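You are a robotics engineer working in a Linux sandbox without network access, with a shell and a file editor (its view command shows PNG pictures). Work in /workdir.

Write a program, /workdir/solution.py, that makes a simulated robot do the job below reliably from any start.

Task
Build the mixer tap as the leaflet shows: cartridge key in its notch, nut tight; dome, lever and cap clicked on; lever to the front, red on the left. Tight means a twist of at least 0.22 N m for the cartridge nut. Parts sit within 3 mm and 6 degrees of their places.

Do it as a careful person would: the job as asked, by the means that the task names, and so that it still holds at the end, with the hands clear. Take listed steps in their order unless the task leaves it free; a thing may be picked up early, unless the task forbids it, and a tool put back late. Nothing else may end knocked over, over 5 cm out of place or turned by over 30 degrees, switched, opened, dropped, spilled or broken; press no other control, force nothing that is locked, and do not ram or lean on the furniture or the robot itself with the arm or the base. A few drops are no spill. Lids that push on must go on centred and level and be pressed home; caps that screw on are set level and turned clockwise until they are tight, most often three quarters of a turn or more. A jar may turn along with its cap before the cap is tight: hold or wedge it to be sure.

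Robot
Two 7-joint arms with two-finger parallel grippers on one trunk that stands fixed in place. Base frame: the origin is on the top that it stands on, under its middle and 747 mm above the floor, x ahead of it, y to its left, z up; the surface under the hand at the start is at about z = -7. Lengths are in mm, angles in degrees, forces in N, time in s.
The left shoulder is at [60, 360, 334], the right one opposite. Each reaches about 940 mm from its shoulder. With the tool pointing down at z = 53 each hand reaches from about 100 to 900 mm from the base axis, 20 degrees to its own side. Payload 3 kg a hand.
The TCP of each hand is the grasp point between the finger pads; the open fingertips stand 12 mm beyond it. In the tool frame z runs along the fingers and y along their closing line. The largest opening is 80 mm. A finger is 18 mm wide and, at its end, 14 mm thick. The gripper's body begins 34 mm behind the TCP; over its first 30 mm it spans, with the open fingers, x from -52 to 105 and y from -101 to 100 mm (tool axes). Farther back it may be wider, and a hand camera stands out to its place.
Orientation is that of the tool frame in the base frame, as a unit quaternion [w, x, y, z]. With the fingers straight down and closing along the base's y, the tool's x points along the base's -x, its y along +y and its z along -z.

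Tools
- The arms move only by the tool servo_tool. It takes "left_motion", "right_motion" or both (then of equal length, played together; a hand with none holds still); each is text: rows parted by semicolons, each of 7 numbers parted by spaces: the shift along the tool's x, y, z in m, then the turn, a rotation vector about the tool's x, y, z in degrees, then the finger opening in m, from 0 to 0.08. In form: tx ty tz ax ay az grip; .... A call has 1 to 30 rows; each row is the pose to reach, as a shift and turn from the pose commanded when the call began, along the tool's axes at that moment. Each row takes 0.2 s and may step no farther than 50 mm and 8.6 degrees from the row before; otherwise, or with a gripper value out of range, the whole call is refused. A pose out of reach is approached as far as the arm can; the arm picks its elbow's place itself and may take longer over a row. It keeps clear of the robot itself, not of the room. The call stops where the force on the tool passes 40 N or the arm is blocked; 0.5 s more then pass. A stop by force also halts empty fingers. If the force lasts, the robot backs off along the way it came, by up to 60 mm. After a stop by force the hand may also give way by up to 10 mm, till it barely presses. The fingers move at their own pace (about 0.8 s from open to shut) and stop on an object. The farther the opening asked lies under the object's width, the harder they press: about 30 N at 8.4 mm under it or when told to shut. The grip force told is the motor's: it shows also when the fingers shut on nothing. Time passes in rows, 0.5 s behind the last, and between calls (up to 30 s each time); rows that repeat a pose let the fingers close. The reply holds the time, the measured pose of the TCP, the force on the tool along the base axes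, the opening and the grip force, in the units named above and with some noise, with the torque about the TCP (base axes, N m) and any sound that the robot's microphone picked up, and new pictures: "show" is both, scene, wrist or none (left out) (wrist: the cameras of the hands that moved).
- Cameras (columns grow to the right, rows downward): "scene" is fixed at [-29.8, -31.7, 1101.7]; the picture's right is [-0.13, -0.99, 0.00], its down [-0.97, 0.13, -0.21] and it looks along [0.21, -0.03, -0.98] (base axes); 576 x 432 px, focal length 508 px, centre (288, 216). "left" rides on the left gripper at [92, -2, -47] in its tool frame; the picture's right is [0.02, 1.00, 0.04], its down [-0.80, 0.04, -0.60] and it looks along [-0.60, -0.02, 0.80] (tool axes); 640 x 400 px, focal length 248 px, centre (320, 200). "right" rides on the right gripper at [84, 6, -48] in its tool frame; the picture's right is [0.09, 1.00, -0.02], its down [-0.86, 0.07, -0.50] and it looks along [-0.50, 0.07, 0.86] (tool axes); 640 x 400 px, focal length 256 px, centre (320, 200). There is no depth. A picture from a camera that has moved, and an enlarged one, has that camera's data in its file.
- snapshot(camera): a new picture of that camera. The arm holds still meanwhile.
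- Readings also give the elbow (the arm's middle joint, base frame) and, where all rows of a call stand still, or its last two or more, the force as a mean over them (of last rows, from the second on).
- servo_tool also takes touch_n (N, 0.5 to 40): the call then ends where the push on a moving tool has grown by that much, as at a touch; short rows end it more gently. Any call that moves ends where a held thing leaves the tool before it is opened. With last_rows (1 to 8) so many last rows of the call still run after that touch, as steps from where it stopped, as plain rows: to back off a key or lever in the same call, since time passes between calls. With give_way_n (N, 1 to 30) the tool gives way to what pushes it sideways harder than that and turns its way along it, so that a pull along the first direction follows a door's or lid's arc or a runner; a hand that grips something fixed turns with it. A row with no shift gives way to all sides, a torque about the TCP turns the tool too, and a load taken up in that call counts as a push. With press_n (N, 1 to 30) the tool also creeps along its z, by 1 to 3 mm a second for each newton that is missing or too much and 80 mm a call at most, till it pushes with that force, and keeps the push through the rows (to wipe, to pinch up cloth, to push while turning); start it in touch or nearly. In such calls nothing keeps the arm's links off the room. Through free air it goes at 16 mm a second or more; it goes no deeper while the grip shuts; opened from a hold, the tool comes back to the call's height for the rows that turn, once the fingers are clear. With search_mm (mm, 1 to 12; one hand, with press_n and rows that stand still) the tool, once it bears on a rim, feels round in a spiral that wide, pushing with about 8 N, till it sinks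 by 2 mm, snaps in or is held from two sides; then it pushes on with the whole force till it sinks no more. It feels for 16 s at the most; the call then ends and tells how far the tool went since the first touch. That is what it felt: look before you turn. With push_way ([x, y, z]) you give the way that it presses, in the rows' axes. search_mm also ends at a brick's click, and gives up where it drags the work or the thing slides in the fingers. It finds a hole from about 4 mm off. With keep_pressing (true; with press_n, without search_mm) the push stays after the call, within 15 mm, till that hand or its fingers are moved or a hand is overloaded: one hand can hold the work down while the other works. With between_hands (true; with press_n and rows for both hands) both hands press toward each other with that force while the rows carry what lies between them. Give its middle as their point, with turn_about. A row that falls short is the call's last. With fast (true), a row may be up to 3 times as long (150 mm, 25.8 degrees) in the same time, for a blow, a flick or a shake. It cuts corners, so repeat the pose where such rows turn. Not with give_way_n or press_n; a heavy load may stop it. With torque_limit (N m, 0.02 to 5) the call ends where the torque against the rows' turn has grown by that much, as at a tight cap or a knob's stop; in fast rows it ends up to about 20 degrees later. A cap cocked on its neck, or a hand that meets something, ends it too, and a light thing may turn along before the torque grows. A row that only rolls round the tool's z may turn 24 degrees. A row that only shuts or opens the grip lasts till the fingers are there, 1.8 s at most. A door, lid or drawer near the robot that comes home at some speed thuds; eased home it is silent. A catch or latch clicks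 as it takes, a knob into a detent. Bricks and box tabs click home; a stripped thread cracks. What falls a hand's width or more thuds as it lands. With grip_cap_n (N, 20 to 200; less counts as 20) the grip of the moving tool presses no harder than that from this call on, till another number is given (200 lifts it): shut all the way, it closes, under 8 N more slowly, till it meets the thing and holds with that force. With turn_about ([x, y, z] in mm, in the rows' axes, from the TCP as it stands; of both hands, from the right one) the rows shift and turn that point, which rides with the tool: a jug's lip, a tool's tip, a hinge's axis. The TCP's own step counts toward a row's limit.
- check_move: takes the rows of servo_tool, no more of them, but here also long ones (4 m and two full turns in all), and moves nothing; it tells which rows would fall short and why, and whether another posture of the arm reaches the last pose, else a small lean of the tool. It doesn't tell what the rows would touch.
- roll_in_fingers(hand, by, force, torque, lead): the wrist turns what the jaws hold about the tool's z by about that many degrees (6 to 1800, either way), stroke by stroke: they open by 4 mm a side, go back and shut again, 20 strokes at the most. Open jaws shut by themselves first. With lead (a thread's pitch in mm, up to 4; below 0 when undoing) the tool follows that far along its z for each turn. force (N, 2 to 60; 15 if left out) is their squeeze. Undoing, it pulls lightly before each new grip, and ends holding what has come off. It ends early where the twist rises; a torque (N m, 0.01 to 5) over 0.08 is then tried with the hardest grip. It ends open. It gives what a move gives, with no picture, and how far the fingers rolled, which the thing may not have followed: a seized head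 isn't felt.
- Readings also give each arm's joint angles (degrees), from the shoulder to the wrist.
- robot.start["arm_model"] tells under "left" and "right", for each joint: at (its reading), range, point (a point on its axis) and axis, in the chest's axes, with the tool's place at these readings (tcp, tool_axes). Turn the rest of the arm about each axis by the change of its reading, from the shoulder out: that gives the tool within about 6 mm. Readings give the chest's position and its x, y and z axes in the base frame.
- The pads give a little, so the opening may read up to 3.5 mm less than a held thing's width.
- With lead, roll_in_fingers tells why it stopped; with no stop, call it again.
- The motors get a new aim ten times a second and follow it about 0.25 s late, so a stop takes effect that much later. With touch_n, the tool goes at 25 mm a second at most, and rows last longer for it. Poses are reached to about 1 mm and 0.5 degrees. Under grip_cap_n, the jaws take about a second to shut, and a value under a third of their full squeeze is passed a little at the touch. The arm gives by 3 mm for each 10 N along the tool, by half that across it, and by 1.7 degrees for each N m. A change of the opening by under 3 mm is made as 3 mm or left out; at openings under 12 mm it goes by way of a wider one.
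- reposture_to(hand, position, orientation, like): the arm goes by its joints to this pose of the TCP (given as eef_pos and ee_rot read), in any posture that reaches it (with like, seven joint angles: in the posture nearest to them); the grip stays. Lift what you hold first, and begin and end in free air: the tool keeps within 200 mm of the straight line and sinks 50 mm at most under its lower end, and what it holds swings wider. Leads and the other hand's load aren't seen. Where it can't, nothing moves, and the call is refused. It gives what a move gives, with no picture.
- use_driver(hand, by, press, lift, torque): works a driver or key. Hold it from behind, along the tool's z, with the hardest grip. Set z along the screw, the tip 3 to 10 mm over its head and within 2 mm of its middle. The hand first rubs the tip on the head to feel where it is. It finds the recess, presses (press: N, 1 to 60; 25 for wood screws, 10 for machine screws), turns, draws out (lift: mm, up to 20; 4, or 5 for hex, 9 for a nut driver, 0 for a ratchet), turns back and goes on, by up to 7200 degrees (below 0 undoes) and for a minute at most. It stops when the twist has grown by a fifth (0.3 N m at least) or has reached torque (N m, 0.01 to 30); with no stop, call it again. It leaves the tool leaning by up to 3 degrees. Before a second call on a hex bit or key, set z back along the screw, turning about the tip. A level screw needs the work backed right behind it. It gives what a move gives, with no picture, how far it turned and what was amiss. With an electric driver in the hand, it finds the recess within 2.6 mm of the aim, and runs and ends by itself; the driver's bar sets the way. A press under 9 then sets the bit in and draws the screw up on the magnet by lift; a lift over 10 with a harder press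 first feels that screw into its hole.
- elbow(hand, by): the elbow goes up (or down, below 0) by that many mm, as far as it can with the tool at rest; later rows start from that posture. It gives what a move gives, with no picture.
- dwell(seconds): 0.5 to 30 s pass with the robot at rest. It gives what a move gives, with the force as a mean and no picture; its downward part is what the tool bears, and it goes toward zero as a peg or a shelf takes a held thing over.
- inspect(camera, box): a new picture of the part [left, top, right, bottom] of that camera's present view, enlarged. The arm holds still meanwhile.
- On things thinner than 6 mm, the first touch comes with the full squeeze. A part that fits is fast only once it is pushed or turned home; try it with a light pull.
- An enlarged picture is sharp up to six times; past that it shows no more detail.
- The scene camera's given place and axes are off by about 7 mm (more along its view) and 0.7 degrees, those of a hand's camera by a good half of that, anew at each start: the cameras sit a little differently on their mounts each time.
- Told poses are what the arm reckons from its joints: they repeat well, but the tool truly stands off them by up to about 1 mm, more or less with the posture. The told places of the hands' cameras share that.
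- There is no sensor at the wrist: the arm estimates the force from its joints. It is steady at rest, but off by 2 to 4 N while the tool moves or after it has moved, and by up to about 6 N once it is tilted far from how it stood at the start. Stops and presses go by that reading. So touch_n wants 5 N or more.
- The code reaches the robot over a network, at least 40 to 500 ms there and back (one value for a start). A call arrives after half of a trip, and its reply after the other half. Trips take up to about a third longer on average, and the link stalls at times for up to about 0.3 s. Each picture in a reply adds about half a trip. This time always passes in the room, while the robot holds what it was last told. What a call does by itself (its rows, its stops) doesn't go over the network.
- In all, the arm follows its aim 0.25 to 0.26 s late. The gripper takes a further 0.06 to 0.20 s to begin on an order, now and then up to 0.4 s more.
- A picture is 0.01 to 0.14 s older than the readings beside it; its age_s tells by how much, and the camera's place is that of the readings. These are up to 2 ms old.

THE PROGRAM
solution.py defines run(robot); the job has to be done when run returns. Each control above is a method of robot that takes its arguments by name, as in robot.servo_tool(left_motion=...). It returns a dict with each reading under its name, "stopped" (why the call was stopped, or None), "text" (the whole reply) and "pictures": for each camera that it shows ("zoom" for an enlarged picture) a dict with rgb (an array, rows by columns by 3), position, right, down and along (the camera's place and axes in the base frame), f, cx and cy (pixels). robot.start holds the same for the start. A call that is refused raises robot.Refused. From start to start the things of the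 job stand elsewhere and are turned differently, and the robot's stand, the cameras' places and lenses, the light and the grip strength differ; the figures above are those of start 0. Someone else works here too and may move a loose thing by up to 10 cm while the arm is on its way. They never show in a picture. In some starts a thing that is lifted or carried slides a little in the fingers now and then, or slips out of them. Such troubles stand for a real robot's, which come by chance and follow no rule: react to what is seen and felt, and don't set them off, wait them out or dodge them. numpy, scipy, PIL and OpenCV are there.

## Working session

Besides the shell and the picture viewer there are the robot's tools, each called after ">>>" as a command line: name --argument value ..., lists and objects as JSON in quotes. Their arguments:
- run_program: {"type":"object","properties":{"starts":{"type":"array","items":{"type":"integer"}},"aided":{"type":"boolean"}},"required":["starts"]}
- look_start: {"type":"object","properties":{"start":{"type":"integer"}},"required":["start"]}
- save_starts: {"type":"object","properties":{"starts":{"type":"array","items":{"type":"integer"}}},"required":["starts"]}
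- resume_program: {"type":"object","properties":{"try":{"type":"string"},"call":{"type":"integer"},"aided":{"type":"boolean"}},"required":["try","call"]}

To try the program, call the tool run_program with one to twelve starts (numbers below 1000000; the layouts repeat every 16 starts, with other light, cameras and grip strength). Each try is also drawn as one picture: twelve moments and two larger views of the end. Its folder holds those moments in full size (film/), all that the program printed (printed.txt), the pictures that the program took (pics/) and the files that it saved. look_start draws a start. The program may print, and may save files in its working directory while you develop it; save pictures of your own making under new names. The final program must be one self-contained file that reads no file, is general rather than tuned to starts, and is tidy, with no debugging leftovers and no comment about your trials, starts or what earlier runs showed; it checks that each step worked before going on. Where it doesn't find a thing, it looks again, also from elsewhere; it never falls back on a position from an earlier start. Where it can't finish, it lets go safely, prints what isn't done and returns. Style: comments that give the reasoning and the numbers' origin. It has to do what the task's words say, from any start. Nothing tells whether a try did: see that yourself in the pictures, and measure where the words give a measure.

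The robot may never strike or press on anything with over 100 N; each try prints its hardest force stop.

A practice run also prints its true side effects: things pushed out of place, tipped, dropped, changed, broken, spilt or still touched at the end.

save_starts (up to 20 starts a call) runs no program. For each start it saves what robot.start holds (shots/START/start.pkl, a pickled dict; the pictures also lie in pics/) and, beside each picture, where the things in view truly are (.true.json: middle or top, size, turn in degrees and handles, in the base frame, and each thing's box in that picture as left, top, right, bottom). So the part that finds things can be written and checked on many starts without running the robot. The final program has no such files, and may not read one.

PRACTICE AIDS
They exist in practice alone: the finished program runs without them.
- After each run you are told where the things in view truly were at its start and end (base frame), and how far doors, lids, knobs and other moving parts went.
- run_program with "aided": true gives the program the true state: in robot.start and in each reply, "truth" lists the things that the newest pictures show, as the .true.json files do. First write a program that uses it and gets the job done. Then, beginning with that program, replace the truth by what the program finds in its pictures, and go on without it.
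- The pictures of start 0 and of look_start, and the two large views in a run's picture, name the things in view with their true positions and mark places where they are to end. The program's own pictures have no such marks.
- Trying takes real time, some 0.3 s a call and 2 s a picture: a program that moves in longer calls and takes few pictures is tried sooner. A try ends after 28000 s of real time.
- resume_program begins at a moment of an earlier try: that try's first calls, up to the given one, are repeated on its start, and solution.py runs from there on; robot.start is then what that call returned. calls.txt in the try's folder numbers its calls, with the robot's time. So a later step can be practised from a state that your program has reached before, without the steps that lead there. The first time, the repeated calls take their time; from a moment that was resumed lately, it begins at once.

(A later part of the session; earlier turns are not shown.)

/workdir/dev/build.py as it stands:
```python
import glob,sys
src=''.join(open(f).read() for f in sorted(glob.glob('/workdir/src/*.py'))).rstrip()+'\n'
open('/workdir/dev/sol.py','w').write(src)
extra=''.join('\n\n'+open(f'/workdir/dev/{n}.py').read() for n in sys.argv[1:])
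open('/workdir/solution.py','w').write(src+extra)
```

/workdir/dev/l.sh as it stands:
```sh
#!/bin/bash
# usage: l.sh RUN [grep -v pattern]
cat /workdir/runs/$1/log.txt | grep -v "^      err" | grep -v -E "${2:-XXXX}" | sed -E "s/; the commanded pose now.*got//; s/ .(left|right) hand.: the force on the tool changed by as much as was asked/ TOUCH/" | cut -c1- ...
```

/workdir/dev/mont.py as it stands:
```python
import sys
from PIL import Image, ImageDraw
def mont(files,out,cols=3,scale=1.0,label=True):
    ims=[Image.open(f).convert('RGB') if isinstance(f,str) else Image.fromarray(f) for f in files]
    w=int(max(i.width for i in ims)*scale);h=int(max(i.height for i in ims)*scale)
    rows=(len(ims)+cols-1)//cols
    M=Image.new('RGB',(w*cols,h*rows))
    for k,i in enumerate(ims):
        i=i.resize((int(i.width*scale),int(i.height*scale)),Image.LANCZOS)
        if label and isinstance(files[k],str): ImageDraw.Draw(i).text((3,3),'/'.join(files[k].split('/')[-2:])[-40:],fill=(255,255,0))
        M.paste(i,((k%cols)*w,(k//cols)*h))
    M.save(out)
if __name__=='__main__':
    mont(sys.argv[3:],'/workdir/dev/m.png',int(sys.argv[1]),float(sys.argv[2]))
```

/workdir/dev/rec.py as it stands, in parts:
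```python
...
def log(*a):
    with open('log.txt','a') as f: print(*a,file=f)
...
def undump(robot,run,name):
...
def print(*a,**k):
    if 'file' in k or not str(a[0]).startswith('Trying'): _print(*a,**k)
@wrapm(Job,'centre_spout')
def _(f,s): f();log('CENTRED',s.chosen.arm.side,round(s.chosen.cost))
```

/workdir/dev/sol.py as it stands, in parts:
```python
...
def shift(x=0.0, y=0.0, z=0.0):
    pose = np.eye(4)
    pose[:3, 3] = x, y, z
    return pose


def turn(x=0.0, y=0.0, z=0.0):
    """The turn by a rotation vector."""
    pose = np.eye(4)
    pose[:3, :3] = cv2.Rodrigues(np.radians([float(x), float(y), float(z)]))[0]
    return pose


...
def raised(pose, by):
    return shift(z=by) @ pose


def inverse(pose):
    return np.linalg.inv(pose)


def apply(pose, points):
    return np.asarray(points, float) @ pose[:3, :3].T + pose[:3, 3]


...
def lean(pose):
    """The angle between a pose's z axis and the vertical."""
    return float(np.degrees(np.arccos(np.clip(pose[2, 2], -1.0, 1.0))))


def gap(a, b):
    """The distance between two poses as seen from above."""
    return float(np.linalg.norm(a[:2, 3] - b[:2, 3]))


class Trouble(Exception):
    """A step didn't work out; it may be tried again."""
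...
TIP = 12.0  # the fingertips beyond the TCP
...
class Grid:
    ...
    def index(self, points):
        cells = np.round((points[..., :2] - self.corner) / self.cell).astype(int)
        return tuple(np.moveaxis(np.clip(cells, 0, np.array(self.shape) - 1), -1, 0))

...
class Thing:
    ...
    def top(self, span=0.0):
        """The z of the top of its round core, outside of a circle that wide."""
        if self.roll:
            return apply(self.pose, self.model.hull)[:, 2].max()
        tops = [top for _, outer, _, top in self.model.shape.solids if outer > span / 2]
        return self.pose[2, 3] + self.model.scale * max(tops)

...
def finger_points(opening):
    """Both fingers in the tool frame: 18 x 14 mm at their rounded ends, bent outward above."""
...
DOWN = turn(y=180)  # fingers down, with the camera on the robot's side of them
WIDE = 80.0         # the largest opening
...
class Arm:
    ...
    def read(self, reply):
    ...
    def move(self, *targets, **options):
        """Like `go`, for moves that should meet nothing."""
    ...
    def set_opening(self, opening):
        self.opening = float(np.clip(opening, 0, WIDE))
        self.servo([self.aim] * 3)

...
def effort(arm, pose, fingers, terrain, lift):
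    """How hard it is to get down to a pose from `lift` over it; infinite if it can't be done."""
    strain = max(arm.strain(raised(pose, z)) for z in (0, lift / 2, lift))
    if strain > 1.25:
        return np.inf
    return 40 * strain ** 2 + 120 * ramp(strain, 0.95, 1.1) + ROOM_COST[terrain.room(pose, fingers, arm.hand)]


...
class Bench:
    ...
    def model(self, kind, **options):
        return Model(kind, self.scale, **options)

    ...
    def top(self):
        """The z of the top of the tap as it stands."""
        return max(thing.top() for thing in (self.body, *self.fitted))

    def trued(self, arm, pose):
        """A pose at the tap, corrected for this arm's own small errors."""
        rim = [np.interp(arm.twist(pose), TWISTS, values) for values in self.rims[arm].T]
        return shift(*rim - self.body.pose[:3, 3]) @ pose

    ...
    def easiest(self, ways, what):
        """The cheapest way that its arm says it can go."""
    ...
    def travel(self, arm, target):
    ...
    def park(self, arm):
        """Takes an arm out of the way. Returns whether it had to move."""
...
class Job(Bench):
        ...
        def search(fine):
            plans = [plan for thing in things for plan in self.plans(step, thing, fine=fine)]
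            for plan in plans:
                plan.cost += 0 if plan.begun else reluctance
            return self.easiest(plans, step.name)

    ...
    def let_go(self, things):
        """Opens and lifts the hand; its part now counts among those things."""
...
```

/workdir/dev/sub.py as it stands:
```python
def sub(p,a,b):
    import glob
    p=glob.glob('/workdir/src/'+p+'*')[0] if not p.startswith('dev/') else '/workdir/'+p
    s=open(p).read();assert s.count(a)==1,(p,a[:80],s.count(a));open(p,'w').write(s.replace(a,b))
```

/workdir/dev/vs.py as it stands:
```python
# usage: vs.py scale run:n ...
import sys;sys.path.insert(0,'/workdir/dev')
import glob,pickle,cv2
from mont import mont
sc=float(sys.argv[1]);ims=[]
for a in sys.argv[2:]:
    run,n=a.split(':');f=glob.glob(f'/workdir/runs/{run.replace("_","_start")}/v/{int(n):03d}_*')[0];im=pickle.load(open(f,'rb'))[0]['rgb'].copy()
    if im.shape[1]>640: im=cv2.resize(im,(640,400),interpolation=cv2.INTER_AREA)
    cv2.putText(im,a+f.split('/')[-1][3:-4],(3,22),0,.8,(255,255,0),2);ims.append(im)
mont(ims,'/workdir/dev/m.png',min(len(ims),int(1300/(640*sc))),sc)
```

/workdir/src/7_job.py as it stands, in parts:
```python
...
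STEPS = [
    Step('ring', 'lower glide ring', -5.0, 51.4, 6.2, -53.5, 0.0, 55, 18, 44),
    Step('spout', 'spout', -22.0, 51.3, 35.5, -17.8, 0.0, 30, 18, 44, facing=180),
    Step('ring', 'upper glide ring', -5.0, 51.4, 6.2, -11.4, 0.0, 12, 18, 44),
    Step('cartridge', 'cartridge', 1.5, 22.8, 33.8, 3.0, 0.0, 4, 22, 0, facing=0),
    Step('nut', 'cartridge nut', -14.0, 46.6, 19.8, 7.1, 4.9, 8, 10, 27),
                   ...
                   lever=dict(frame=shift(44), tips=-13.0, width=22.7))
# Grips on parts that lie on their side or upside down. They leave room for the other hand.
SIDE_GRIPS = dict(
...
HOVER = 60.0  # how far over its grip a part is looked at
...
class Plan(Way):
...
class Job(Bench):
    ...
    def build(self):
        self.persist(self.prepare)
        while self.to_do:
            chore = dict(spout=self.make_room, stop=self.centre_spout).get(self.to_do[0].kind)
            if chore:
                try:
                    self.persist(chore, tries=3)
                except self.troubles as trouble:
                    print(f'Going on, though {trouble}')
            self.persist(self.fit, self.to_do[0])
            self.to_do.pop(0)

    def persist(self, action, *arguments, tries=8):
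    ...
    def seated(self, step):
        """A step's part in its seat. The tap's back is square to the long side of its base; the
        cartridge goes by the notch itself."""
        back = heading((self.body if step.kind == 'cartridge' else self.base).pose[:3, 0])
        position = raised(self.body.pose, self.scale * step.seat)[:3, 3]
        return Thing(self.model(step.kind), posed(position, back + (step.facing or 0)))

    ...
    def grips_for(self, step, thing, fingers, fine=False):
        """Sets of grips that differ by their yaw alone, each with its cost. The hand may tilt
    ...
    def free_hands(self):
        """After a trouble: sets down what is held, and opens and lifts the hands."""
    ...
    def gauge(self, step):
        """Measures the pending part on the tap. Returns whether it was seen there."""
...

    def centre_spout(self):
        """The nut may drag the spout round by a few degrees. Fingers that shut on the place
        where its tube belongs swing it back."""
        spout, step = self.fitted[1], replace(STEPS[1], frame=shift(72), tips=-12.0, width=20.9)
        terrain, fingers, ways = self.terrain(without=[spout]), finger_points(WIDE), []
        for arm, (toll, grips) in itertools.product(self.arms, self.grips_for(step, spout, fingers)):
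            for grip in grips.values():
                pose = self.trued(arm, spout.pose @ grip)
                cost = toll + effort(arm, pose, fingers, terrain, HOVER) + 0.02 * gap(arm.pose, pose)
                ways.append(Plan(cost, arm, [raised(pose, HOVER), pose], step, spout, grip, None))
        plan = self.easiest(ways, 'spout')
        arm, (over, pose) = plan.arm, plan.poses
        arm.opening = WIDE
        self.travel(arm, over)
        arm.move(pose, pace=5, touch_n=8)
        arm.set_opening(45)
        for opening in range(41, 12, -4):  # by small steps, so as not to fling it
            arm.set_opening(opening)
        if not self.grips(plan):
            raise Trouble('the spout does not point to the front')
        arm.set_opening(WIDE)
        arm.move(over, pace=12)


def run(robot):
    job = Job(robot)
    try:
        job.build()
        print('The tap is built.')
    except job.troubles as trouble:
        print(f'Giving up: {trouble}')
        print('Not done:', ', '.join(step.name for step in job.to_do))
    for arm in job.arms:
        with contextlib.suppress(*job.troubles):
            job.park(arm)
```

```bash
cd /workdir && grep STATE runs/059_start184/log.txt | tr '\n' ' ' && cat > /tmp/e.py <<'EOF'
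from sub import sub
import re
s=open('/workdir/src/7_job.py').read()
a=s.index("    def centre_spout(self):");b=s.index("def run(robot):")
s=s[:a]+'''    def centre(self, step):
        """Swings the spout or the lever to the front, by shutting the fingers on the place where
        its limb belongs."""
        thing, seat = self.fitted[STEPS.index(step)], self.seated(step).pose
        step = replace(step, **CENTRING_GRIPS[step.kind])
        terrain, fingers, ways = self.terrain(without=[thing]), finger_points(WIDE), []
        for arm, (toll, grips) in itertools.product(self.arms, self.grips_for(step, thing, fingers)):
            for grip in grips.values():
                pose = self.trued(arm, seat @ grip)
                cost = toll + effort(arm, pose, fingers, terrain, HOVER) + 0.02 * gap(arm.pose, pose)
                ways.append(Plan(cost, arm, [raised(pose, HOVER), pose], step, thing, grip, None))
        plan = self.easiest(ways, step.name)
        arm, (over, pose) = plan.arm, plan.poses
        arm.opening = WIDE
        self.travel(arm, over)
        arm.move(pose, pace=5, touch_n=8)
        arm.set_opening(45)
        for opening in range(41, 12, -4):  # by small steps, so as not to fling it
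            arm.set_opening(opening)
        if not self.grips(plan):
            raise Trouble(f'the {step.name} does not point to the front')
        arm.set_opening(WIDE)
        arm.move(over, pace=12)


'''+s[b:]
open('/workdir/src/7_job.py','w').write(s)
sub('7',"""# Grips on parts that lie on their side""","""CENTRING_GRIPS = dict(spout=dict(frame=shift(72), tips=-12.0, width=20.9),
                      lever=dict(frame=shift(64), tips=-10.0, width=20.0))
# Grips on parts that lie on their side""")
sub('7',"""            chore = dict(spout=self.make_room, stop=self.centre_spout).get(self.to_do[0].kind)
            if chore:
                try:
                    self.persist(chore, tries=3)
                except self.troubles as trouble:
                    print(f'Going on, though {trouble}')
            self.persist(self.fit, self.to_do[0])
            self.to_do.pop(0)
""","""            step = self.to_do[0]
            if step.kind == 'spout':
                with contextlib.suppress(*self.troubles):  # the parts may be in reach even so
                    self.persist(self.make_room, tries=3)
            self.persist(self.fit, step)
            self.to_do.pop(0)
            if step.kind == 'nut':  # it may drag the spout round by a few degrees
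                try:
                    self.persist(self.centre, STEPS[1], tries=3)
                except self.troubles as trouble:
                    print(f'The spout may be a little off the front: {trouble}')
""")
EOF
dev/py /tmp/e.py && sed -i "s/@wrapm(Job,'centre_spout')/@wrapm(Job,'centre')/; s/^def _(f,s): f();log('CENTRED',s.chosen.arm.side,round(s.chosen.cost))/def _(f,s,st): f();log('CENTRED',st.kind,s.chosen.arm.side,round(s.chosen.cost))/" dev/rec.py && sed -i 's/^@dataclass\nclass Step/X/' src/7_job.py && cat > dev/x9.py <<'EOF'
def run(robot):
    job=undump(robot,'059_start184','7');st=STEPS[7];job.stale=True
    job.persist(job.fit,st)
    for off in (3,6,0):
        base=job.base.pose;job.base.pose=base@turn(z=off);log('OFFSET',off)
        try: job.centre(st)
        except job.troubles as t: print(t);job.free_hands()
        job.base.pose=base;job.gauge(st)
    for a in job.arms: job.park(a)
EOF
python3 dev/build.py rec x9 guard
```

```text
STATE 0 call 91 STATE r call 119 STATE 1 call 134 STATE 2 call 165 STATE 3 call 211 STATE 4 call 251 STATE 5 call 312 STATE 6 call 351 STATE 7 call 393 STATE 8 call 432 
```

>>> resume_program --try "059_start184" --call 393 --aided true

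```text
start 184: the program ran to its end; ended at 1049 s after 141 calls; force stops 0; side effects: none; picture: runs/060_start184/film.png
truly, at the start (base frame, mm): glide ring middle [277.0, 305.0, 11.0], turned -110.0 degrees; swivel spout middle [415.0, 115.0, 13.0], turned 163.0 degrees; glide ring middle [265.0, 234.0, 11.0], turned 87.0 degrees; mixer cartridge middle [351.0, -321.0, 21.0], turned 169.0 degrees; heat stop ring middle [253.0, 166.0, 12.0], turned -78.0 degrees; cartridge nut middle [309.0, -192.0, -1.0], turned 68.0 degrees; dome cover middle [164.0, -44.0, 4.0], turned -72.0 degrees; mixer lever middle [174.0, 41.0, 6.0], turned -83.0 degrees; leaflet middle [602.0, 80.0, 123.0], turned -79.0 degrees; tap grease carton middle [623.0, 437.0, 11.0], turned -86.0 degrees; pipe clips carton middle [662.0, -443.0, 25.0], turned -107.0 degrees
truly, at the end (base frame, mm): glide ring middle [330.0, -40.0, 70.0], turned -134.0 degrees; swivel spout middle [279.0, -46.0, 61.0], turned -83.0 degrees; glide ring middle [330.0, -40.0, 30.0], turned 64.0 degrees; mixer cartridge middle [332.0, -39.0, 85.0], turned -83.0 degrees; heat stop ring middle [330.0, -40.0, 95.0], turned -98.0 degrees; dome cover middle [330.0, -40.0, 87.0], turned -98.0 degrees; mixer lever middle [299.0, -43.0, 118.0], turned -83.0 degrees; red and blue index cap middle [365.0, -264.0, -4.0], turned -53.0 degrees
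```

```bash
cd /workdir && grep "GAUGE\|OFFSET\|CENTRED\|PRESS\|TROUBLE" runs/060_start184/log.txt; sed -n '/OFFSET 6/,/CENTRED/p' runs/060_start184/log.txt | grep -v "err\|check_move" | sed 's/head pan.*\]//' | cut -c1-130 | tail -12
```

```text
GAUGE lever v5 [0.4 0.7 1.3] l0.2 y-1.7 0.75
PRESS True
GAUGE lever v6 [0.  0.4 0.3] l0.4 y-0.3 0.84
OFFSET 3
CENTRED lever right 1
GAUGE lever v7 [0.  0.  0.3] l0.4 y1.1 0.87
OFFSET 6
CENTRED lever right 1
GAUGE lever v8 [ 0.  -0.3  0.2] l0.4 y3.9 0.82
OFFSET 0
CENTRED lever right 1
GAUGE lever v9 [-0.1  0.6 -0.1] l0.4 y-1.0 0.85
 #492 s r 3  [269.4,-53.1,131.7] w44.9 F[0,-1,-1] T[0.22,0.07,0.08] q[46,-5,10,161,2,24,-138] 
 #493 s r 3  [269.4,-53.1,131.7] w41.1 F[0,-2,-1] T[0.22,0.07,0.08] q[46,-5,10,161,2,24,-138] 
 #494 s r 3  [269.4,-53.1,131.6] w37.1 F[0,-2,-1] T[0.22,0.07,0.09] q[46,-5,10,161,2,24,-138] 
 #495 s r 3  [269.4,-53.1,131.6] w33.0 F[0,-2,-1] T[0.22,0.07,0.07] q[46,-5,10,161,2,24,-138] 
 #496 s r 3  [269.4,-53.2,131.5] w28.9 F[0,-2,-1] T[0.23,0.07,0.07] q[46,-5,10,161,2,24,-138] 
 #497 s r 3  [269.3,-53.0,131.5] w25.2 F[-1,0,-1] T[0.26,0.05,0.07] q[46,-5,10,161,2,24,-138] 
 #498 s r 3  [269.2,-52.7,131.6] w21.4 F[-1,0,-1] T[0.28,-0.01,0.11] q[46,-5,10,161,2,24,-138] 
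 #499 s r 3  [269.1,-52.6,131.5] w20.1 F[0,-1,-1] T[0.24,-0.01,0.08] q[46,-5,10,161,2,24,-138] 
 #500 s r 3  [269.1,-52.5,131.5] w20.1 F[0,-1,-1] T[0.23,-0.01,0.09] q[46,-5,10,161,2,24,-138] 
 #501 s r 3  [269.1,-52.6,131.5] w79.9 F[0,-2,-1] T[0.24,-0.01,0.1] q[46,-5,10,161,2,24,-138] 
 #502 s r 5  [269.3,-53.1,191.2] w79.9 F[1,-1,-2] T[0.21,0.1,-0.14] q[47,-16,9,160,4,36,-140] 
CENTRED lever right 1
```

```bash
cd /workdir && cat > /tmp/e.py <<'EOF'
from sub import sub
sub('7',"""            if step.kind == 'nut':  # it may drag the spout round by a few degrees
                try:
                    self.persist(self.centre, STEPS[1], tries=3)
                except self.troubles as trouble:
                    print(f'The spout may be a little off the front: {trouble}')
""","""            # The nut may drag the spout round by a few degrees, and the lever turns as it clicks.
            if swung := dict(nut=STEPS[1], lever=step).get(step.kind):
                try:
                    self.persist(self.centre, swung, tries=3)
                except self.troubles as trouble:
                    print(f'The {swung.name} may be a little off the front: {trouble}')
""")
EOF
dev/py /tmp/e.py; W=150 dev/l.sh 059_start174 "^ #|   view|FIND [^s]|FIND stop" | awk '!/^LYING/ || /0\.[4-9]/' | sed -n '/STATE 1/,/STATE 2/p'
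```

```text
STATE 1 call 204
LOCATE spout v20 [391.2 252.3 37.0|y-73.4 l8.5] -> [391.8 252.2 39.7|y-74.4 l18.6] 0.81 True
PLAN left 0 [389.0 253.7 30.3|y-71.3 l18.6] rel [0.0 0.0 -9.9|y0.0 l0.0] 
HOLD spout v21 [-3.4 -0.4 -8.3] [ 0.1 21.2  0.5] 0.63 w 50.4
TROUBLE the left hand was held up (stopped in row 3 TOUCH)
HOLD spout v22 [-0.8 -0.2 -1.4] [ 0.5 -0.9 -0.8] 0.93 w 50.6
HOLD spout v23 [ 3.1 -0.2  5.9] [ 0.3  3.6 -0.8] 0.24 w 50.2
REFUSED table 6
HOLD spout v24 [ 7.4 -0.4 -7.2] [ -0.4 -30.5  -0.1] 0.37 w 50.2
GAUGE spout v26 False 0.42 0.31 0.39 0.4
LYING spout [28] [ 290. -357.] 0:0.72 90:0.10 -90:0.10 180:0.43
  FIND spout [286.7 -357.0 33.5|y-169.3 l10.6] 
LYING spout [29] [ 292. -356.] 0:0.71 0:0.71 90:0.08 -90:0.11 180:0.23
LOCATE spout v29 [286.7 -357.0 33.5|y-169.3 l10.6] -> [287.7 -355.9 38.0|y-165.6 l12.7] 0.92 True
PLAN left 125 [289.5 -356.0 30.0|y-121.5 l17.6] rel [0.0 0.0 -8.3|y45.0 l20.0] 
HOLD spout v29 [-271.5  173.6  212.8] [-11.3   7.4  -1.2] 0.92 w 0.0
TROUBLE the spout slipped
GAUGE spout v31 False 0.39 0.38 0.4 0.3
LYING spout [32, 33] [ 312. -102.] 0:0.11 0:0.09 90:0.39 90:0.48 -90:0.23 -90:0.38 180:0.13 180:0.08
  FIND spout [311.9 -87.6 33.4|y-166.9 l89.0] 90
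TROUBLE no hand gets at the spout
GAUGE spout v35 [ 6.7  6.9 -3. ] l17.5 y-1.2 0.39 0.36 0.42 0.5
LOCATE spout v36 [371.3 14.2 73.3|y-175.9 l17.5] -> [371.3 14.2 73.3|y-175.9 l17.5] 0.4 LOST
TROUBLE the spout is not where it was seen
GAUGE spout v38 False 0.45 0.32 0.43 0.32
LYING spout [39, 40] [ 312. -100.] 0:0.11 0:0.11 90:0.38 90:0.40 -90:0.12 -90:0.22 180:0.15 180:0.08
  FIND spout [308.9 -87.5 26.8|y-166.7 l88.1] 90
LOCATE spout v41 [308.9 -87.5 26.8|y-166.7 l88.1] -> [311.8 -87.1 22.3|y100.6 l89.8] 0 True
PLAN left 96 [233.5 -101.6 16.3|y-11.2 l25.2] rel [79.8 1.7 3.0|y90.0 l82.0] ASIDE
OVER right -34 rel [0.0 0.0 -8.3|y0.0 l20.0] giver [78.2 5.0 3.0|y92.6 l82.1] [0.68, 0.74]
HOLD spout v44 [ 0.8  0.1 -0.7] [-0.   0.2 -0.4] 0.8 w 51.2
SETDOWN spout [491.0 -404.0 38.0|y-90.1 l12.9]
LYING spout [45] [ 490. -401.] 0:0.65 0:0.73 90:0.08 -90:0.11 180:0.25
LOCATE spout v45 [491.0 -404.0 38.0|y-90.1 l12.9] -> [489.6 -404.9 38.3|y-86.8 l13.3] 0.8 True
PLAN right 0 [490.0 -402.6 28.7|y-87.4 l13.3] rel [0.0 0.0 -9.9|y0.0 l0.0] 
TROUBLE the right hand was held up (stopped in row 3 (right hand): the held thing left the tool)
  FIND spout [440.0 -251.6 32.1|y-60.4 l86.6] -90
LOCATE spout v48 [440.0 -251.6 32.1|y-60.4 l86.6] -> [442.9 -254.2 23.1|y-57.5 l89.6] 0 True
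PLAN right 179 [482.8 -316.1 15.0|y146.3 l9.1] rel [74.1 -1.4 0.5|y-16.3 l84.0] ASIDE
HOLD spout v49 [-4.8 29.2  2.1] [  0.  -33.8   0. ] 0.2 w 18.9
SETDOWN spout [410.5 -457.9 21.7|y-179.9 l89.9]
LOCATE spout v50 [410.5 -457.9 21.7|y-179.9 l89.9] -> [411.8 -456.8 24.2|y-85.2 l89.8] 0 True
PLAN right 116 [332.2 -461.4 20.3|y25.1 l6.7] rel [79.8 -1.1 3.0|y-10.9 l85.9] ASIDE
TROUBLE the right hand was held up (stopped in row 4 (right hand): the held thing left the tool)
LYING spout [56] [ 348. -384.] 0:0.71 90:0.09 -90:0.13 180:0.44
  FIND spout [347.9 -382.6 34.8|y-85.1 l3.8] 
LYING spout [57] [ 347. -378.] 0:0.71 0:0.71 90:0.09 -90:0.09 180:0.18
LOCATE spout v57 [347.9 -382.6 34.8|y-85.1 l3.8] -> [347.6 -381.8 37.4|y-85.2 l12.4] 0.83 True
PLAN left 35 [347.5 -380.1 29.6|y-85.2 l17.6] rel [0.0 0.0 -8.0|y0.0 l30.0] 
HOLD spout v58 [-2.6 -0.3  0.2] [ 0.  -2.1  0.3] 0.57 w 51.2
HOLD spout v59 [-2.7  0.1  1.2] [ 0.  -0.2 -0.1] 0.6 w 51.2
HOLD spout v60 [-0.9  0.   0.4] [ 0.1 -0.1  0.2] 0.62 w 51.2
JIGGLE spout 0.8 H 37.7 [ 0.3  -0.32]
JIGGLE spout 1.4 H 39.1 [-0.2  -0.12]
JIGGLE spout 2.0 H 39.3 [-1.   -0.02]
LOWER spout False [-0.4 -0.3  7.7] H 39.1 
HOLD spout v61 [-2.2 -0.1  1.5] [ 0.4 -1.3  0.7] 0.88 w 51.2
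HOLD spout v62 [ 0.1  0.1 -0.1] [ 0.2 -0.1  0.4] 0.85 w 51.2
JIGGLE spout 0.8 H 36.5 [ 0.92 -0.28]
JIGGLE spout 1.4 H 38.3 [0.42 1.02]
JIGGLE spout 2.0 H 38.7 [-0.48  1.12]
LOWER spout False [-0.7  1.7  6.9] H 38.1 
HOLD spout v63 [ 2.  -0.  -0.4] [-0.   0.5 -0.4] 0.89 w 51.2
JIGGLE spout 0.8 H 34.7 [ 1.06 -0.52]
JIGGLE spout 1.4 H 37.2 [-0.44  0.38]
JIGGLE spout 2.0 H 36.8 [-0.24  0.38]
LOWER spout False [-0.5  0.9  5.3] H 36.6 
TROUBLE the spout does not go on
HOLD spout v64 [-1.3  0.  -0.1] [ 0.2 -0.4  0.6] 0.73 w 51.2
SETDOWN spout [246.9 -117.3 35.2|y135.0 l12.9]
LYING spout [65, 66] [ 252. -122.] 0:0.64 0:0.69 90:0.07 90:0.09 -90:0.11 -90:0.08 180:0.22 180:0.45
LYING spout [65, 66] [ 255. -126.] 0:0.68 0:0.68 90:0.05 90:0.08 -90:0.11 -90:0.09 180:0.21 180:0.45
  FIND spout [251.3 -123.5 37.2|y135.9 l13.0] 
LYING spout [67] [ 255. -126.] 0:0.74 0:0.76 90:0.08 -90:0.09 180:0.28
LOCATE spout v67 [251.3 -123.5 37.2|y135.9 l13.0] -> [251.3 -123.4 38.0|y137.6 l13.1] 0.78 True
PLAN left 12 [253.2 -124.6 28.3|y-177.9 l13.1] rel [0.0 0.0 -9.9|y45.0 l0.0] 
HOLD spout v68 [-0.4 -0.5  0.1] [ 0.  -0.6 -0.9] 0.85 w 51.2
LOWER spout True [ 0.6  0.2 -5. ] H 26.3 
LOWER spout True [0.2 0.1 0.1] H -17.9 
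GAUGE spout v69 [-0.4  0.   1.2] l0.8 y0.0 0.91
STATE 2 call 855
```

```bash
cd /workdir && sed -n '/LOCATE spout v20/,/GAUGE spout v26/p' runs/059_start174/log.txt | grep -v "  err\|check_move\|reposture\|   view" | sed 's/head pan.*\]//; s/ T\[[^]]*\]//; s/(left hand): the force on the tool changed.*/TOUCH/' | cut -c1-150 | head -60; python3 dev/vs.py 0.5 059_174:21 059_174:22 059_174:23 059_174:24 059_174:58 059_174:59 059_174:61 059_174:63
```

```text
LOCATE spout v20 [391.2 252.3 37.0|y-73.4 l8.5] -> [391.8 252.2 39.7|y-74.4 l18.6] 0.81 True
PLAN left 0 [389.0 253.7 30.3|y-71.3 l18.6] rel [0.0 0.0 -9.9|y0.0 l0.0] 
 #215 s l 3  [390.3,253.3,87.1] w59.8 F[0,0,-1] q[-2,2,20,160,-13,25,-43] 
 #216 s l 7 {'touch_n': 8} [397.1,249.9,57.6] w59.8 F[0,-1,-2] q[-4,13,21,151,-14,36,-43] 
 #217 s l 10 {'touch_n': 8} [388.9,253.2,30.7] w59.8 F[0,0,-1] q[-3,18,19,151,-19,32,-40] 
 #218 s l 3  [388.9,253.2,30.7] w51.2 F[0,0,-1] q[-3,18,19,151,-19,32,-40] 
 #219 s l 6  [394.6,250.5,50.0] w50.8 F[0,-1,-4] q[-4,14,21,151,-16,35,-42] 
 #221 s l 10  [379.5,143.2,115.5] w50.8 F[1,0,-3] q[3,2,32,153,-14,33,-73] 
 #224 s l 7  [364.6,8.7,141.4] w50.4 F[0,10,7] q[25,6,24,144,-6,30,-121] 
 #225 s l 1  [366.0,8.1,140.1] w50.4 F[0,8,13] q[25,7,24,144,-5,30,-122] 
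HOLD spout v21 [-3.4 -0.4 -8.3] [ 0.1 21.2  0.5] 0.63 w 50.4
 #227 s l 3 {'touch_n': 8} [367.0,6.2,135.0] w50.6 F[1,-1,-1] q[20,10,26,139,8,39,-135] stopped in row 3 TOUCH
TROUBLE the left hand was held up (stopped in row 3 TOUCH
 #228 s l 3  [366.8,6.6,134.8] w50.6 F[0,-2,-1] q[20,10,26,139,8,39,-135] 
 #231 s l 8  [331.7,-112.3,114.6] w50.6 F[0,-1,-3] q[35,21,23,130,4,30,-86] 
 #232 s l 15  [490.1,-280.0,112.6] w50.6 F[-2,0,-3] q[51,52,6,74,0,48,-36] 
 #233 s l 1  [490.8,-279.6,95.2] w50.6 F[-1,-1,-2] q[51,54,5,74,0,46,-35] 
 #234 s l 7 {'touch_n': 10} [490.1,-280.0,65.8] w50.6 F[-1,0,1] q[52,57,4,73,2,44,-37] 
HOLD spout v22 [-0.8 -0.2 -1.4] [ 0.5 -0.9 -0.8] 0.93 w 50.6
 #236 s l 2 {'touch_n': 10} [490.8,-279.4,57.8] w50.4 F[-1,0,-2] q[53,58,3,72,1,44,-36] 
 #237 s l 19 {'touch_n': 8} [490.8,-280.4,37.3] w50.2 F[1,-1,-1] q[53,60,4,70,1,43,-36] stopped in row 12 TOUCH
 #240 s l 9  [419.8,-249.5,111.8] w50.2 F[1,-2,-3] q[46,43,15,91,-5,44,-70] 
 #241 s l 6  [355.2,-209.1,111.6] w50.2 F[0,-2,-3] q[39,36,25,104,-11,45,-111] 
 #242 s l 6  [290.4,-160.9,112.2] w50.2 F[0,-1,-4] q[31,30,35,117,-19,46,-147] 
 #246 s l 1  [290.2,-160.7,95.0] w50.2 F[0,-1,-2] q[59,27,6,118,1,42,-161] 
 #247 s l 7 {'touch_n': 10} [290.2,-161.0,63.8] w50.2 F[0,1,-2] q[59,31,7,117,0,38,-160] 
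HOLD spout v23 [ 3.1 -0.2  5.9] [ 0.3  3.6 -0.8] 0.24 w 50.2
 #249 s l 2 {'touch_n': 10} [290.2,-161.2,59.1] w50.2 F[-1,-1,-1] q[59,32,7,117,0,38,-160] 
 #250 s l 19 {'touch_n': 8} [290.3,-160.8,37.2] w50.2 F[-1,-1,-2] q[59,35,7,117,-1,35,-160] stopped in row 12 TOUCH
REFUSED table 6
 #265 s l 10  [295.4,-251.5,112.1] w50.2 F[0,1,-3] q[65,36,3,101,7,46,-122] 
 #266 s l 7  [290.0,-360.0,112.6] w50.2 F[-1,-1,-4] q[37,66,54,73,-48,60,-44] 
 #268 s l 1  [291.0,-360.1,94.8] w50.2 F[1,0,-2] q[37,67,52,73,-49,59,-44] 
 #269 s l 7 {'touch_n': 10} [290.5,-359.9,63.1] w50.2 F[1,-2,-1] q[38,70,50,72,-50,57,-44] 
HOLD spout v24 [ 7.4 -0.4 -7.2] [ -0.4 -30.5  -0.1] 0.37 w 50.2
 #271 s l 1 {'touch_n': 10} [290.2,-359.7,58.4] w50.2 F[-1,-1,-2] q[38,70,50,72,-50,57,-44] 
 #272 s l 19 {'touch_n': 8} [290.8,-360.2,36.7] w50.2 F[0,0,0] q[40,72,49,70,-50,55,-44] stopped in row 12 TOUCH
 #273 s l 7 {'touch_n': 8} [290.8,-360.6,36.7] w50.2 F[1,0,0] q[40,72,49,70,-50,55,-44] stopped in row 3 TOUCH
 #274 s l 3  [291.1,-359.4,36.6] w60.3 F[0,0,-1] q[40,72,49,70,-50,55,-44] 
 #275 s l 11  [291.6,-359.7,123.2] w60.3 F[0,-1,-2] q[35,66,56,73,-50,62,-43] 
 #277 s l 11  [380.0,-211.3,165.1] w60.3 F[-1,-2,-2] q[9,47,59,104,-47,53,-12] 
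 #283 s l 15  [379.6,45.4,214.1] w60.3 F[0,-3,-2] q[47,-8,-3,148,-1,37,-8] 
 #284 s l 16  [380.1,315.1,261.4] w60.3 F[-1,-2,-2] q[22,-37,-16,164,-12,53,10] 
 #285 s l 11  [380.0,541.6,310.0] w60.3 F[0,-1,-2] q[2,-35,-30,152,-19,61,7] 
 #287 s l 8  [379.6,685.6,357.9] w60.3 F[0,-2,-2] q[-26,-18,-18,133,-6,64,5] 
 #288 s l 8  [199.8,734.9,399.9] w60.3 F[1,-1,-1] q[-40,-32,-25,137,-13,73,12] 
 #289 s l 1  [200.0,734.9,400.0] w60.3 F[1,-1,-1] q[-40,-32,-25,137,-13,73,12] 
 #292 s l 9  [361.1,645.2,348.4] w80.0 F[-2,1,-1] q[-29,-25,-13,141,-6,63,22] 
 #293 s l 9  [419.5,436.4,270.3] w80.0 F[-1,0,-1] q[-14,-28,2,156,1,51,35] 
 #294 s l 8  [419.3,210.2,200.5] w80.0 F[0,1,-1] q[2,-15,22,156,9,39,52] 
 #295 s l 10  [364.1,7.1,132.0] w80.0 F[0,0,-1] q[14,9,34,144,-10,29,82] 
 #298 s l 1  [364.5,7.4,124.0] w80.0 F[0,-1,0] q[44,9,4,144,-1,28,75] 
 #302 s l 8  [364.8,7.7,123.7] w80.0 F[-1,-2,-1] q[39,9,10,144,-3,28,29] 
 #303 s l 8  [364.8,7.2,123.2] w80.0 F[-1,-1,-2] q[31,9,17,144,-5,27,-32] 
 #304 s l 8  [364.8,7.2,123.6] w80.0 F[0,-1,-2] q[23,10,25,144,-9,27,-92] 
 #305 s l 8  [364.8,7.2,123.4] w80.0 F[-1,-1,-1] q[18,10,30,144,-11,27,-154] 
 #306 s l 1  [364.7,7.1,123.4] w80.0 F[-1,-1,-1] q[18,10,30,144,-11,27,-153] 
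GAUGE spout v26 False 0.42 0.31 0.39 0.4
```

View /workdir/dev/m.png

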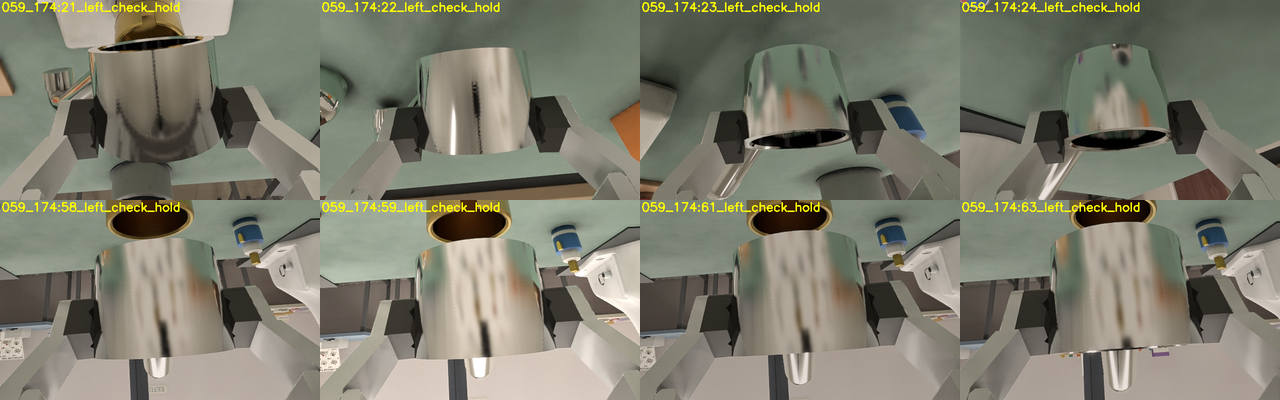

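```bash
cd /workdir && python3 dev/vs.py 1 059_174:20 059_174:21 && grep -n "#22[0-6] " runs/059_start174/log.txt | sed 's/head pan.*\]//' | cut -c1-330; grep "GAUGE ring" runs/059_start174/log.txt; grep -h "^HOLD spout" runs/04[013]_*/log.txt runs/05[689]_*/log.txt | grep -v " v2[1-49] \| v5[89] \| v6[0-4] " | sed -E 's/HOLD spout v[0-9]+ //; s/ +/ /g' | awk '{printf "%s;  ", $0} END{print ""}' | cut -c1-2500
```

```text
343: #220 check_move l 15   every row is in reach
344: #221 s l 10  [379.5,143.2,115.5] w50.8 F[1,0,-3] T[0.01,-0.03,-0.02] q[3,2,32,153,-14,33,-73] 
346: #222 reposture_to l 1 {'hand': 'left', 'position': [379.93291248259504, 142.86988698711735, 115.5589400561556], 'orientation': [-0.08378496254513333, 0.8631154208106652, 0.49741514010565313, 0.024290508512843173], 'like': [21.1, 2.3, 13.899999999999999, 153.4, -14.0, 33.2, -72.7]} [379.3,143.4,115.5] w50.8 F[0,-1,-4] T[0.03
347: #223 reposture_to l 1 {'hand': 'left', 'position': [379.61645624129756, 143.13494349355867, 115.52947002807781], 'orientation': [-0.0844169908839515, 0.862806269065563, 0.4978511686911359, 0.02415217472883917], 'like': [35.2, 1.9, 0.0, 153.4, -12.8, 33.1, -73.5]} [379.4,143.4,115.6] w50.8 F[0,-1,-4] T[0.0,-0.08,0.05] q[22,2
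348: #224 s l 7  [364.6,8.7,141.4] w50.4 F[0,10,7] T[0.46,0.09,-0.25] q[25,6,24,144,-6,30,-121] 
350: #225 s l 1  [366.0,8.1,140.1] w50.4 F[0,8,13] T[0.66,-0.04,-0.07] q[25,7,24,144,-5,30,-122] 
GAUGE ring v17 [-0.1 -0.3 -0.2] l1.0 y0.0 0.65
GAUGE ring v79 [-0.7 -0.5  0.2] l2.1 y0.0 0.77
[-0.1 0.1 0.3] [-0. -0.4 0.3] 0.76 w 51.7;  [-0.9 -0.1 0.1] [-0.1 -0.2 -0.2] 0.7 w 51.7;  [-0.9 0. -0.2] [-0.3 -0.9 -0.2] 0.77 w 48.1;  [0.1 0.2 0.2] [ 0.8 -0.6 2. ] 0.74 w 51.2;  [-0.6 0.3 0.6] [-0.2 -0.4 0.9] 0.83 w 51.2;  [0.2 0. 0.3] [-0. -0.4 0.4] 0.82 w 49.9;  [ 2.7 -0.4 -1. ] [ 0.5 -0.1 1.1] 0.74 w 50.8;  [-0.1 -0. 0.1] [ 0.1 -0. 0.3] 0.75 w 50.8;  [-0.5 -0.1 0.7] [-0.2 -0.4 0.4] 0.87 w 49.0;  [-0.2 -0.4 0.1] [ 0.1 -0.5 0. ] 0.83 w 51.0;  [-0.4 -0. 0.2] [ 0.1 -0.3 0. ] 0.68 w 50.1;  [-0.2 -0. 0.4] [ 0.2 -0.7 0.7] 0.89 w 50.2;  [-0.2 0.1 0.4] [ 0. -0.5 -0.1] 0.85 w 48.4;  [-0.3 -0.5 0.9] [ 0.1 -0.3 -0.3] 0.87 w 49.7;  [ 0.6 -0.3 -0.6] [ 0.3 -0. -0. ] 0.88 w 51.0;  [ 0.7 -0.3 0.1] [ 0. -0.6 0. ] 0.91 w 51.0;  [-0.6 -0.2 0.1] [ 0.1 -0.4 0. ] 0.91 w 51.0;  [0.4 0.2 0.7] [-0.2 0. 0.5] 0.75 w 48.4;  [-0.1 0. -0.1] [ 0. -0.7 -0.4] 0.83 w 48.4;  [ 0.8 0.1 -0.7] [-0. 0.2 -0.4] 0.8 w 51.2;  [-4.8 29.2 2.1] [ 0. -33.8 0. ] 0.2 w 18.9;  [-0.4 -0.5 0.1] [ 0. -0.6 -0.9] 0.85 w 51.2;  [-0.4 0.3 -0.2] [ 0.2 -0.3 2.5] 0.73 w 51.2;  [-0.1 -0. 0. ] [ 0. -0. 0.3] 0.75 w 51.2;  [-0.4 0.1 -0.1] [ 0. -0.4 -0.6] 0.89 w 51.0;  [-0. -0.1 1.1] [ 0.2 -0.3 -0.2] 0.73 w 50.0;  
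```

View /workdir/dev/m.png

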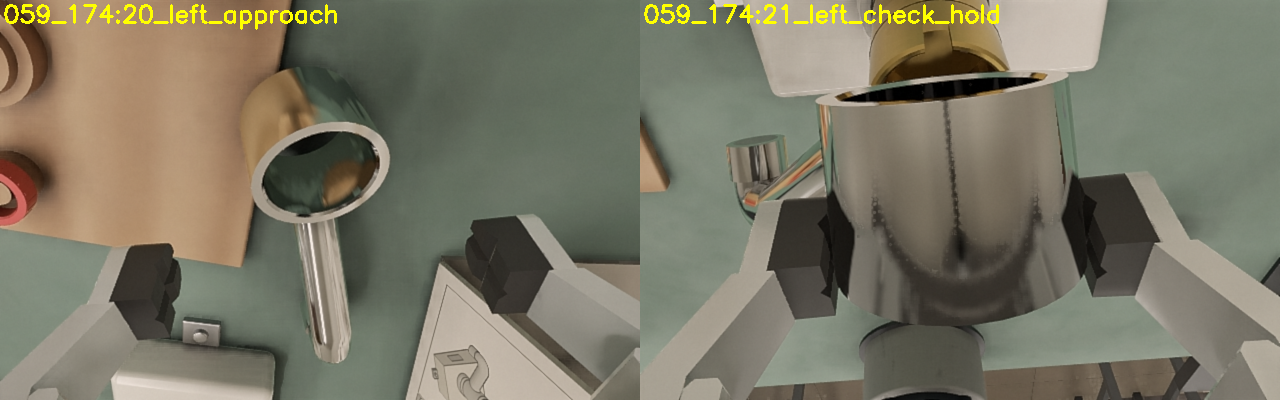

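```bash
cd /workdir && cat > dev/t_tilt.py <<'EOF'
import glob,re,collections
S=collections.defaultdict(lambda:[0,0,0]);slips=collections.Counter();takes=collections.Counter()
for f in sorted(glob.glob('/workdir/runs/0[3-9]*/log.txt')):
    if int(f.split('/')[-2][:3])<36: continue
    tilt=None;kind=None
    for l in open(f):
        if l.startswith('LOCATE'): kind=l.split()[1]
        if l.startswith('PLAN'): tilt=round(float(re.search(r'rel .* l([\d.]+)\]',l)[1]),-1);first=True
        if l.startswith('LOWER'):
            s=S[(l.split()[1],int(tilt))];s[0]+=first;first=False;s[2]+='False' in l
        if l.startswith('JIGGLE'): S[(l.split()[1],int(tilt))][1]+=1
for kind in 'ring spout cartridge nut stop dome lever cap'.split(): print(kind,*['%d: n%d j%d f%d |'%(t,*S[kind,t]) for t in(0,10,20,30) if S[kind,t][0]])
EOF
python3 dev/t_tilt.py
```

```text
ring 0: n66 j3 f0 | 10: n11 j0 f0 | 20: n25 j0 f0 | 30: n6 j0 f0 |
spout 0: n47 j0 f0 | 10: n5 j0 f0 | 20: n1 j1 f0 | 30: n2 j9 f3 |
cartridge 0: n39 j37 f8 | 10: n5 j2 f0 | 20: n4 j4 f0 | 30: n9 j1 f0 |
nut 0: n48 j2 f0 | 20: n4 j0 f0 |
stop 0: n43 j10 f0 | 10: n2 j0 f0 | 20: n5 j0 f0 | 30: n2 j1 f0 |
dome 0: n38 j8 f1 | 10: n9 j1 f0 | 20: n5 j10 f3 |
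lever 0: n46 j6 f0 | 10: n3 j1 f0 | 20: n1 j0 f0 | 30: n1 j1 f0 |
cap 0: n45 j17 f0 | 10: n3 j0 f0 | 20: n2 j0 f0 |
```

```bash
cd /workdir && for f in runs/059_*/log.txt; do echo -n "$(basename $(dirname $f) | cut -c10-) "; grep "^\(HOLD\|JIGGLE\|LOWER\) cartridge" $f | sed -E 's/HOLD cartridge v[0-9]+ (\[[^]]*\]) (\[[^]]*\]) ([0-9.]+).*/H\2\3/; s/JIGGLE cartridge ([0-9.]+) H ([0-9.]+).*/j\2/; s/LOWER cartridge (.).* H ([0-9.]+).*/\1\2/; s/ +/ /g' | tr '\n' ' '; echo; done; grep -l "LOWER cartridge False" runs/0[3-5]*/log.txt
```

```text
174 H[ 0.1 -0.1 -0.2]0.79 T25.1 T3.3 
175 H[-0.2 -0.3 0. ]0.82 T24.8 T3.8 
176 H[ 0.2 -0.8 -0.1]0.77 T24.9 T3.5 
177 H[-0.2 -0.1 0. ]0.89 T24.8 T3.5 
178 H[-0. 0.1 -0.1]0.78 H[ 0. 0.2 -0.2]0.75 T24.9 T3.0 
179 H[-0.3 0.1 0.1]0.79 T24.5 j4.3 T2.6 
180 H[-0.2 -0.5 -0.1]0.8 T24.4 T3.3 
181 H[-0.1 -0.1 0.2]0.81 T25.7 T3.2 
182 H[-0.2 -0.2 -0.3]0.8 H[ 0.2 -0. 0.4]0.75 T25.0 T3.5 
183 H[ 0.1 0.1 -0.2]0.8 T26.1 j12.1 T2.4 
184 H[ 0. -0.2 0. ]0.87 T25.8 T3.4 
185 H[0.2 0.3 0.2]0.83 T25.0 T3.0 
runs/036_start113/log.txt
runs/039_start112/log.txt
runs/043_start168/log.txt
```

```bash
cd /workdir && cat > /tmp/e.py <<'EOF'
from sub import sub
sub('7',"""        self.held = plan
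        plan.arm.load, plan.arm.clicked = [apply(inverse(plan.grip), plan.thing.model.hull)], False
""","""        self.held, plan.arm.clicked = plan, False
        plan.arm.load = [apply(turn(y=pivot) @ inverse(plan.grip), plan.thing.model.hull)
                         for pivot in (-30, 0, 30)]  # it may pivot between the pads on the way
""")
sub('7',"""                    if lean(grip @ DOWN) < 35 and usual and not fine}
""","""                    if lean(grip @ DOWN) < step.tilt + 1 and usual and not fine}
""")
sub('7',"""    clicks: bool = False
""","""    clicks: bool = False
    tilt: float = 30      # the hand's greatest tilt at which its camera still measures it well
""")
sub('7',"""30, 18, 44, facing=180),""","""30, 18, 44, facing=180, tilt=20),""")
sub('7',"tries=8):","tries=14):")
sub('7',"""            at_tap = gap(arm.pose, self.body.pose) < 20
            holds_tap = at_tap and not self.grips(plan) and arm.pose[2, 3] < self.top() + TIP
""","""            holds_tap = (gap(arm.pose, self.body.pose) < 20 and not self.grips(plan)
                         and arm.pose[2, 3] < self.top() + TIP)
""")
sub('7',"self.let_go(self.fitted if at_tap else [])","self.let_go(self.fitted if gap(arm.pose, self.body.pose) < 20 else [])")
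EOF
dev/py /tmp/e.py; W=140 dev/l.sh 059_start177 "^ #|   view|LOWER" | awk '!/^LYING/' | grep -n "FIND lever\|no hand\|REFUSED\|LOCATE lever\|PLAN" | tail -12; W=140 dev/l.sh 059_start185 "^ #|   view|LOWER" | grep "cap" | awk '!/^LYING/ || /0\.[5-9]/' | head -20;  sed -n '/PLAN left 12 \[329.5/,/TROUBLE/p' runs/059_start185/log.txt | grep -v "  err" | sed 's/head pan.*\]//; s/ T\[[^]]*\]//' | cut -c1-170
```

```text
65:PLAN right 10 [424.3 -390.3 43.3|y177.8 l0.2] rel [0.0 0.0 13.4|y119.4 l0.0] 
71:  FIND lever [62.2 274.6 31.3|y170.8 l0.0] 
74:PLAN right 19 [421.9 -389.7 43.4|y12.8 l0.1] rel [0.0 0.0 13.4|y-75.2 l0.0] 
79:PLAN right 8 [380.7 -441.9 13.3|y-47.2 l0.1] rel [0.0 0.0 -1.3|y-47.2 l0.0] 
87:PLAN right 0 [308.7 96.3 28.2|y-152.2 l0.5] rel [0.0 0.0 5.7|y-152.2 l0.0] 
92:PLAN right 30 [439.6 -150.8 16.7|y12.8 l0.2] rel [0.0 0.0 -6.5|y21.5 l0.0] 
98:TROUBLE no hand gets at the lever
100:  FIND lever [501.7 -354.8 23.3|y147.1 l0.0] 
101:LOCATE lever v56 [501.7 -354.8 23.3|y147.1 l0.0] -> [501.4 -353.8 23.3|y146.5 l1.2] 0.71 True
102:PLAN right 12 [501.6 -353.9 14.4|y-2.2 l1.2] rel [0.0 0.0 -8.9|y-148.7 l0.0] 
109:PLAN left 0 [290.7 -319.8 14.5|y-152.2 l0.2] rel [0.0 0.0 4.9|y-82.0 l0.0] 
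114:PLAN left 1 [294.6 -320.9 14.5|y12.8 l0.1] rel [0.0 0.0 4.9|y85.0 l0.0] 
  FIND cap [158.2 -239.3 10.8|y-141.8 l0.0] 
REFUSED red and blue cap 10
REFUSED red and blue cap 3
LOCATE cap v18 [158.2 -239.3 10.8|y-141.8 l0.0] -> [157.1 -238.3 10.5|y-148.1 l0.1] 0.87 True
REFUSED red and blue cap 7
LOCATE cap v19 [157.1 -238.3 10.5|y-148.1 l0.1] -> [157.6 -238.5 10.5|y-148.1 l0.1] 0.83 True
REFUSED red and blue cap 1
HOLD cap v20 [0.4 0.1 1.4] [ 0.  -0.1 -0.1] 0.92 w 15.4
SETDOWN cap [330.1 -359.7 9.1|y179.9 l0.2]
  FIND cap [330.2 -361.6 10.8|y178.1 l0.0] 
  FIND cap [331.2 -363.9 10.8|y-178.1 l0.0] 
LYING cap [51] [ 329. -360.] 0:1.26 0:1.25 90:0.54 180:0.90
LOCATE cap v51 [331.2 -363.9 10.8|y-178.1 l0.0] -> [329.5 -360.2 10.8|y-179.7 l0.3] 0.86 True
TROUBLE the red and blue cap is not between the fingers
LYING cap [52, 53] [ 388. -338.] 0:0.79 0:1.06 90:0.48 90:0.48 180:0.58 180:0.50
LYING cap [52, 53] [ 388. -345.] 0:0.84 0:1.15 90:0.36 90:0.51 180:0.60 180:0.83
  FIND cap [388.2 -344.6 10.8|y171.1 l0.0] 
LYING cap [54] [ 387. -343.] 0:1.34 0:1.34 90:0.43 180:0.87
LOCATE cap v54 [388.2 -344.6 10.8|y171.1 l0.0] -> [386.6 -343.1 10.7|y175.2 l0.4] 0.87 True
HOLD cap v55 [-0.3  0.1  1.2] [ 0.   0.6 -0. ] 0.88 w 15.3
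PLAN left 12 [329.5 -360.1 15.6|y-97.1 l0.3] rel [0.0 0.0 4.8|y82.6 l0.0] 
 #679 s l 3  [331.2,-362.8,75.9] w25.5 F[1,-1,0] q[55,63,25,61,-26,60,-17] 
 #680 s l 10 {'touch_n': 8} [329.3,-359.8,30.3] w25.5 F[2,-1,-1] q[55,67,24,61,-26,56,-17] 
 #681 s l 5 {'touch_n': 8} [330.0,-359.7,15.6] w25.5 F[1,-1,0] q[56,69,24,59,-26,56,-17] 
 #682 s l 3  [330.0,-359.7,15.5] w0.0 F[1,-1,0] q[56,69,24,59,-26,56,-17] 
TROUBLE the red and blue cap is not between the fingers
```

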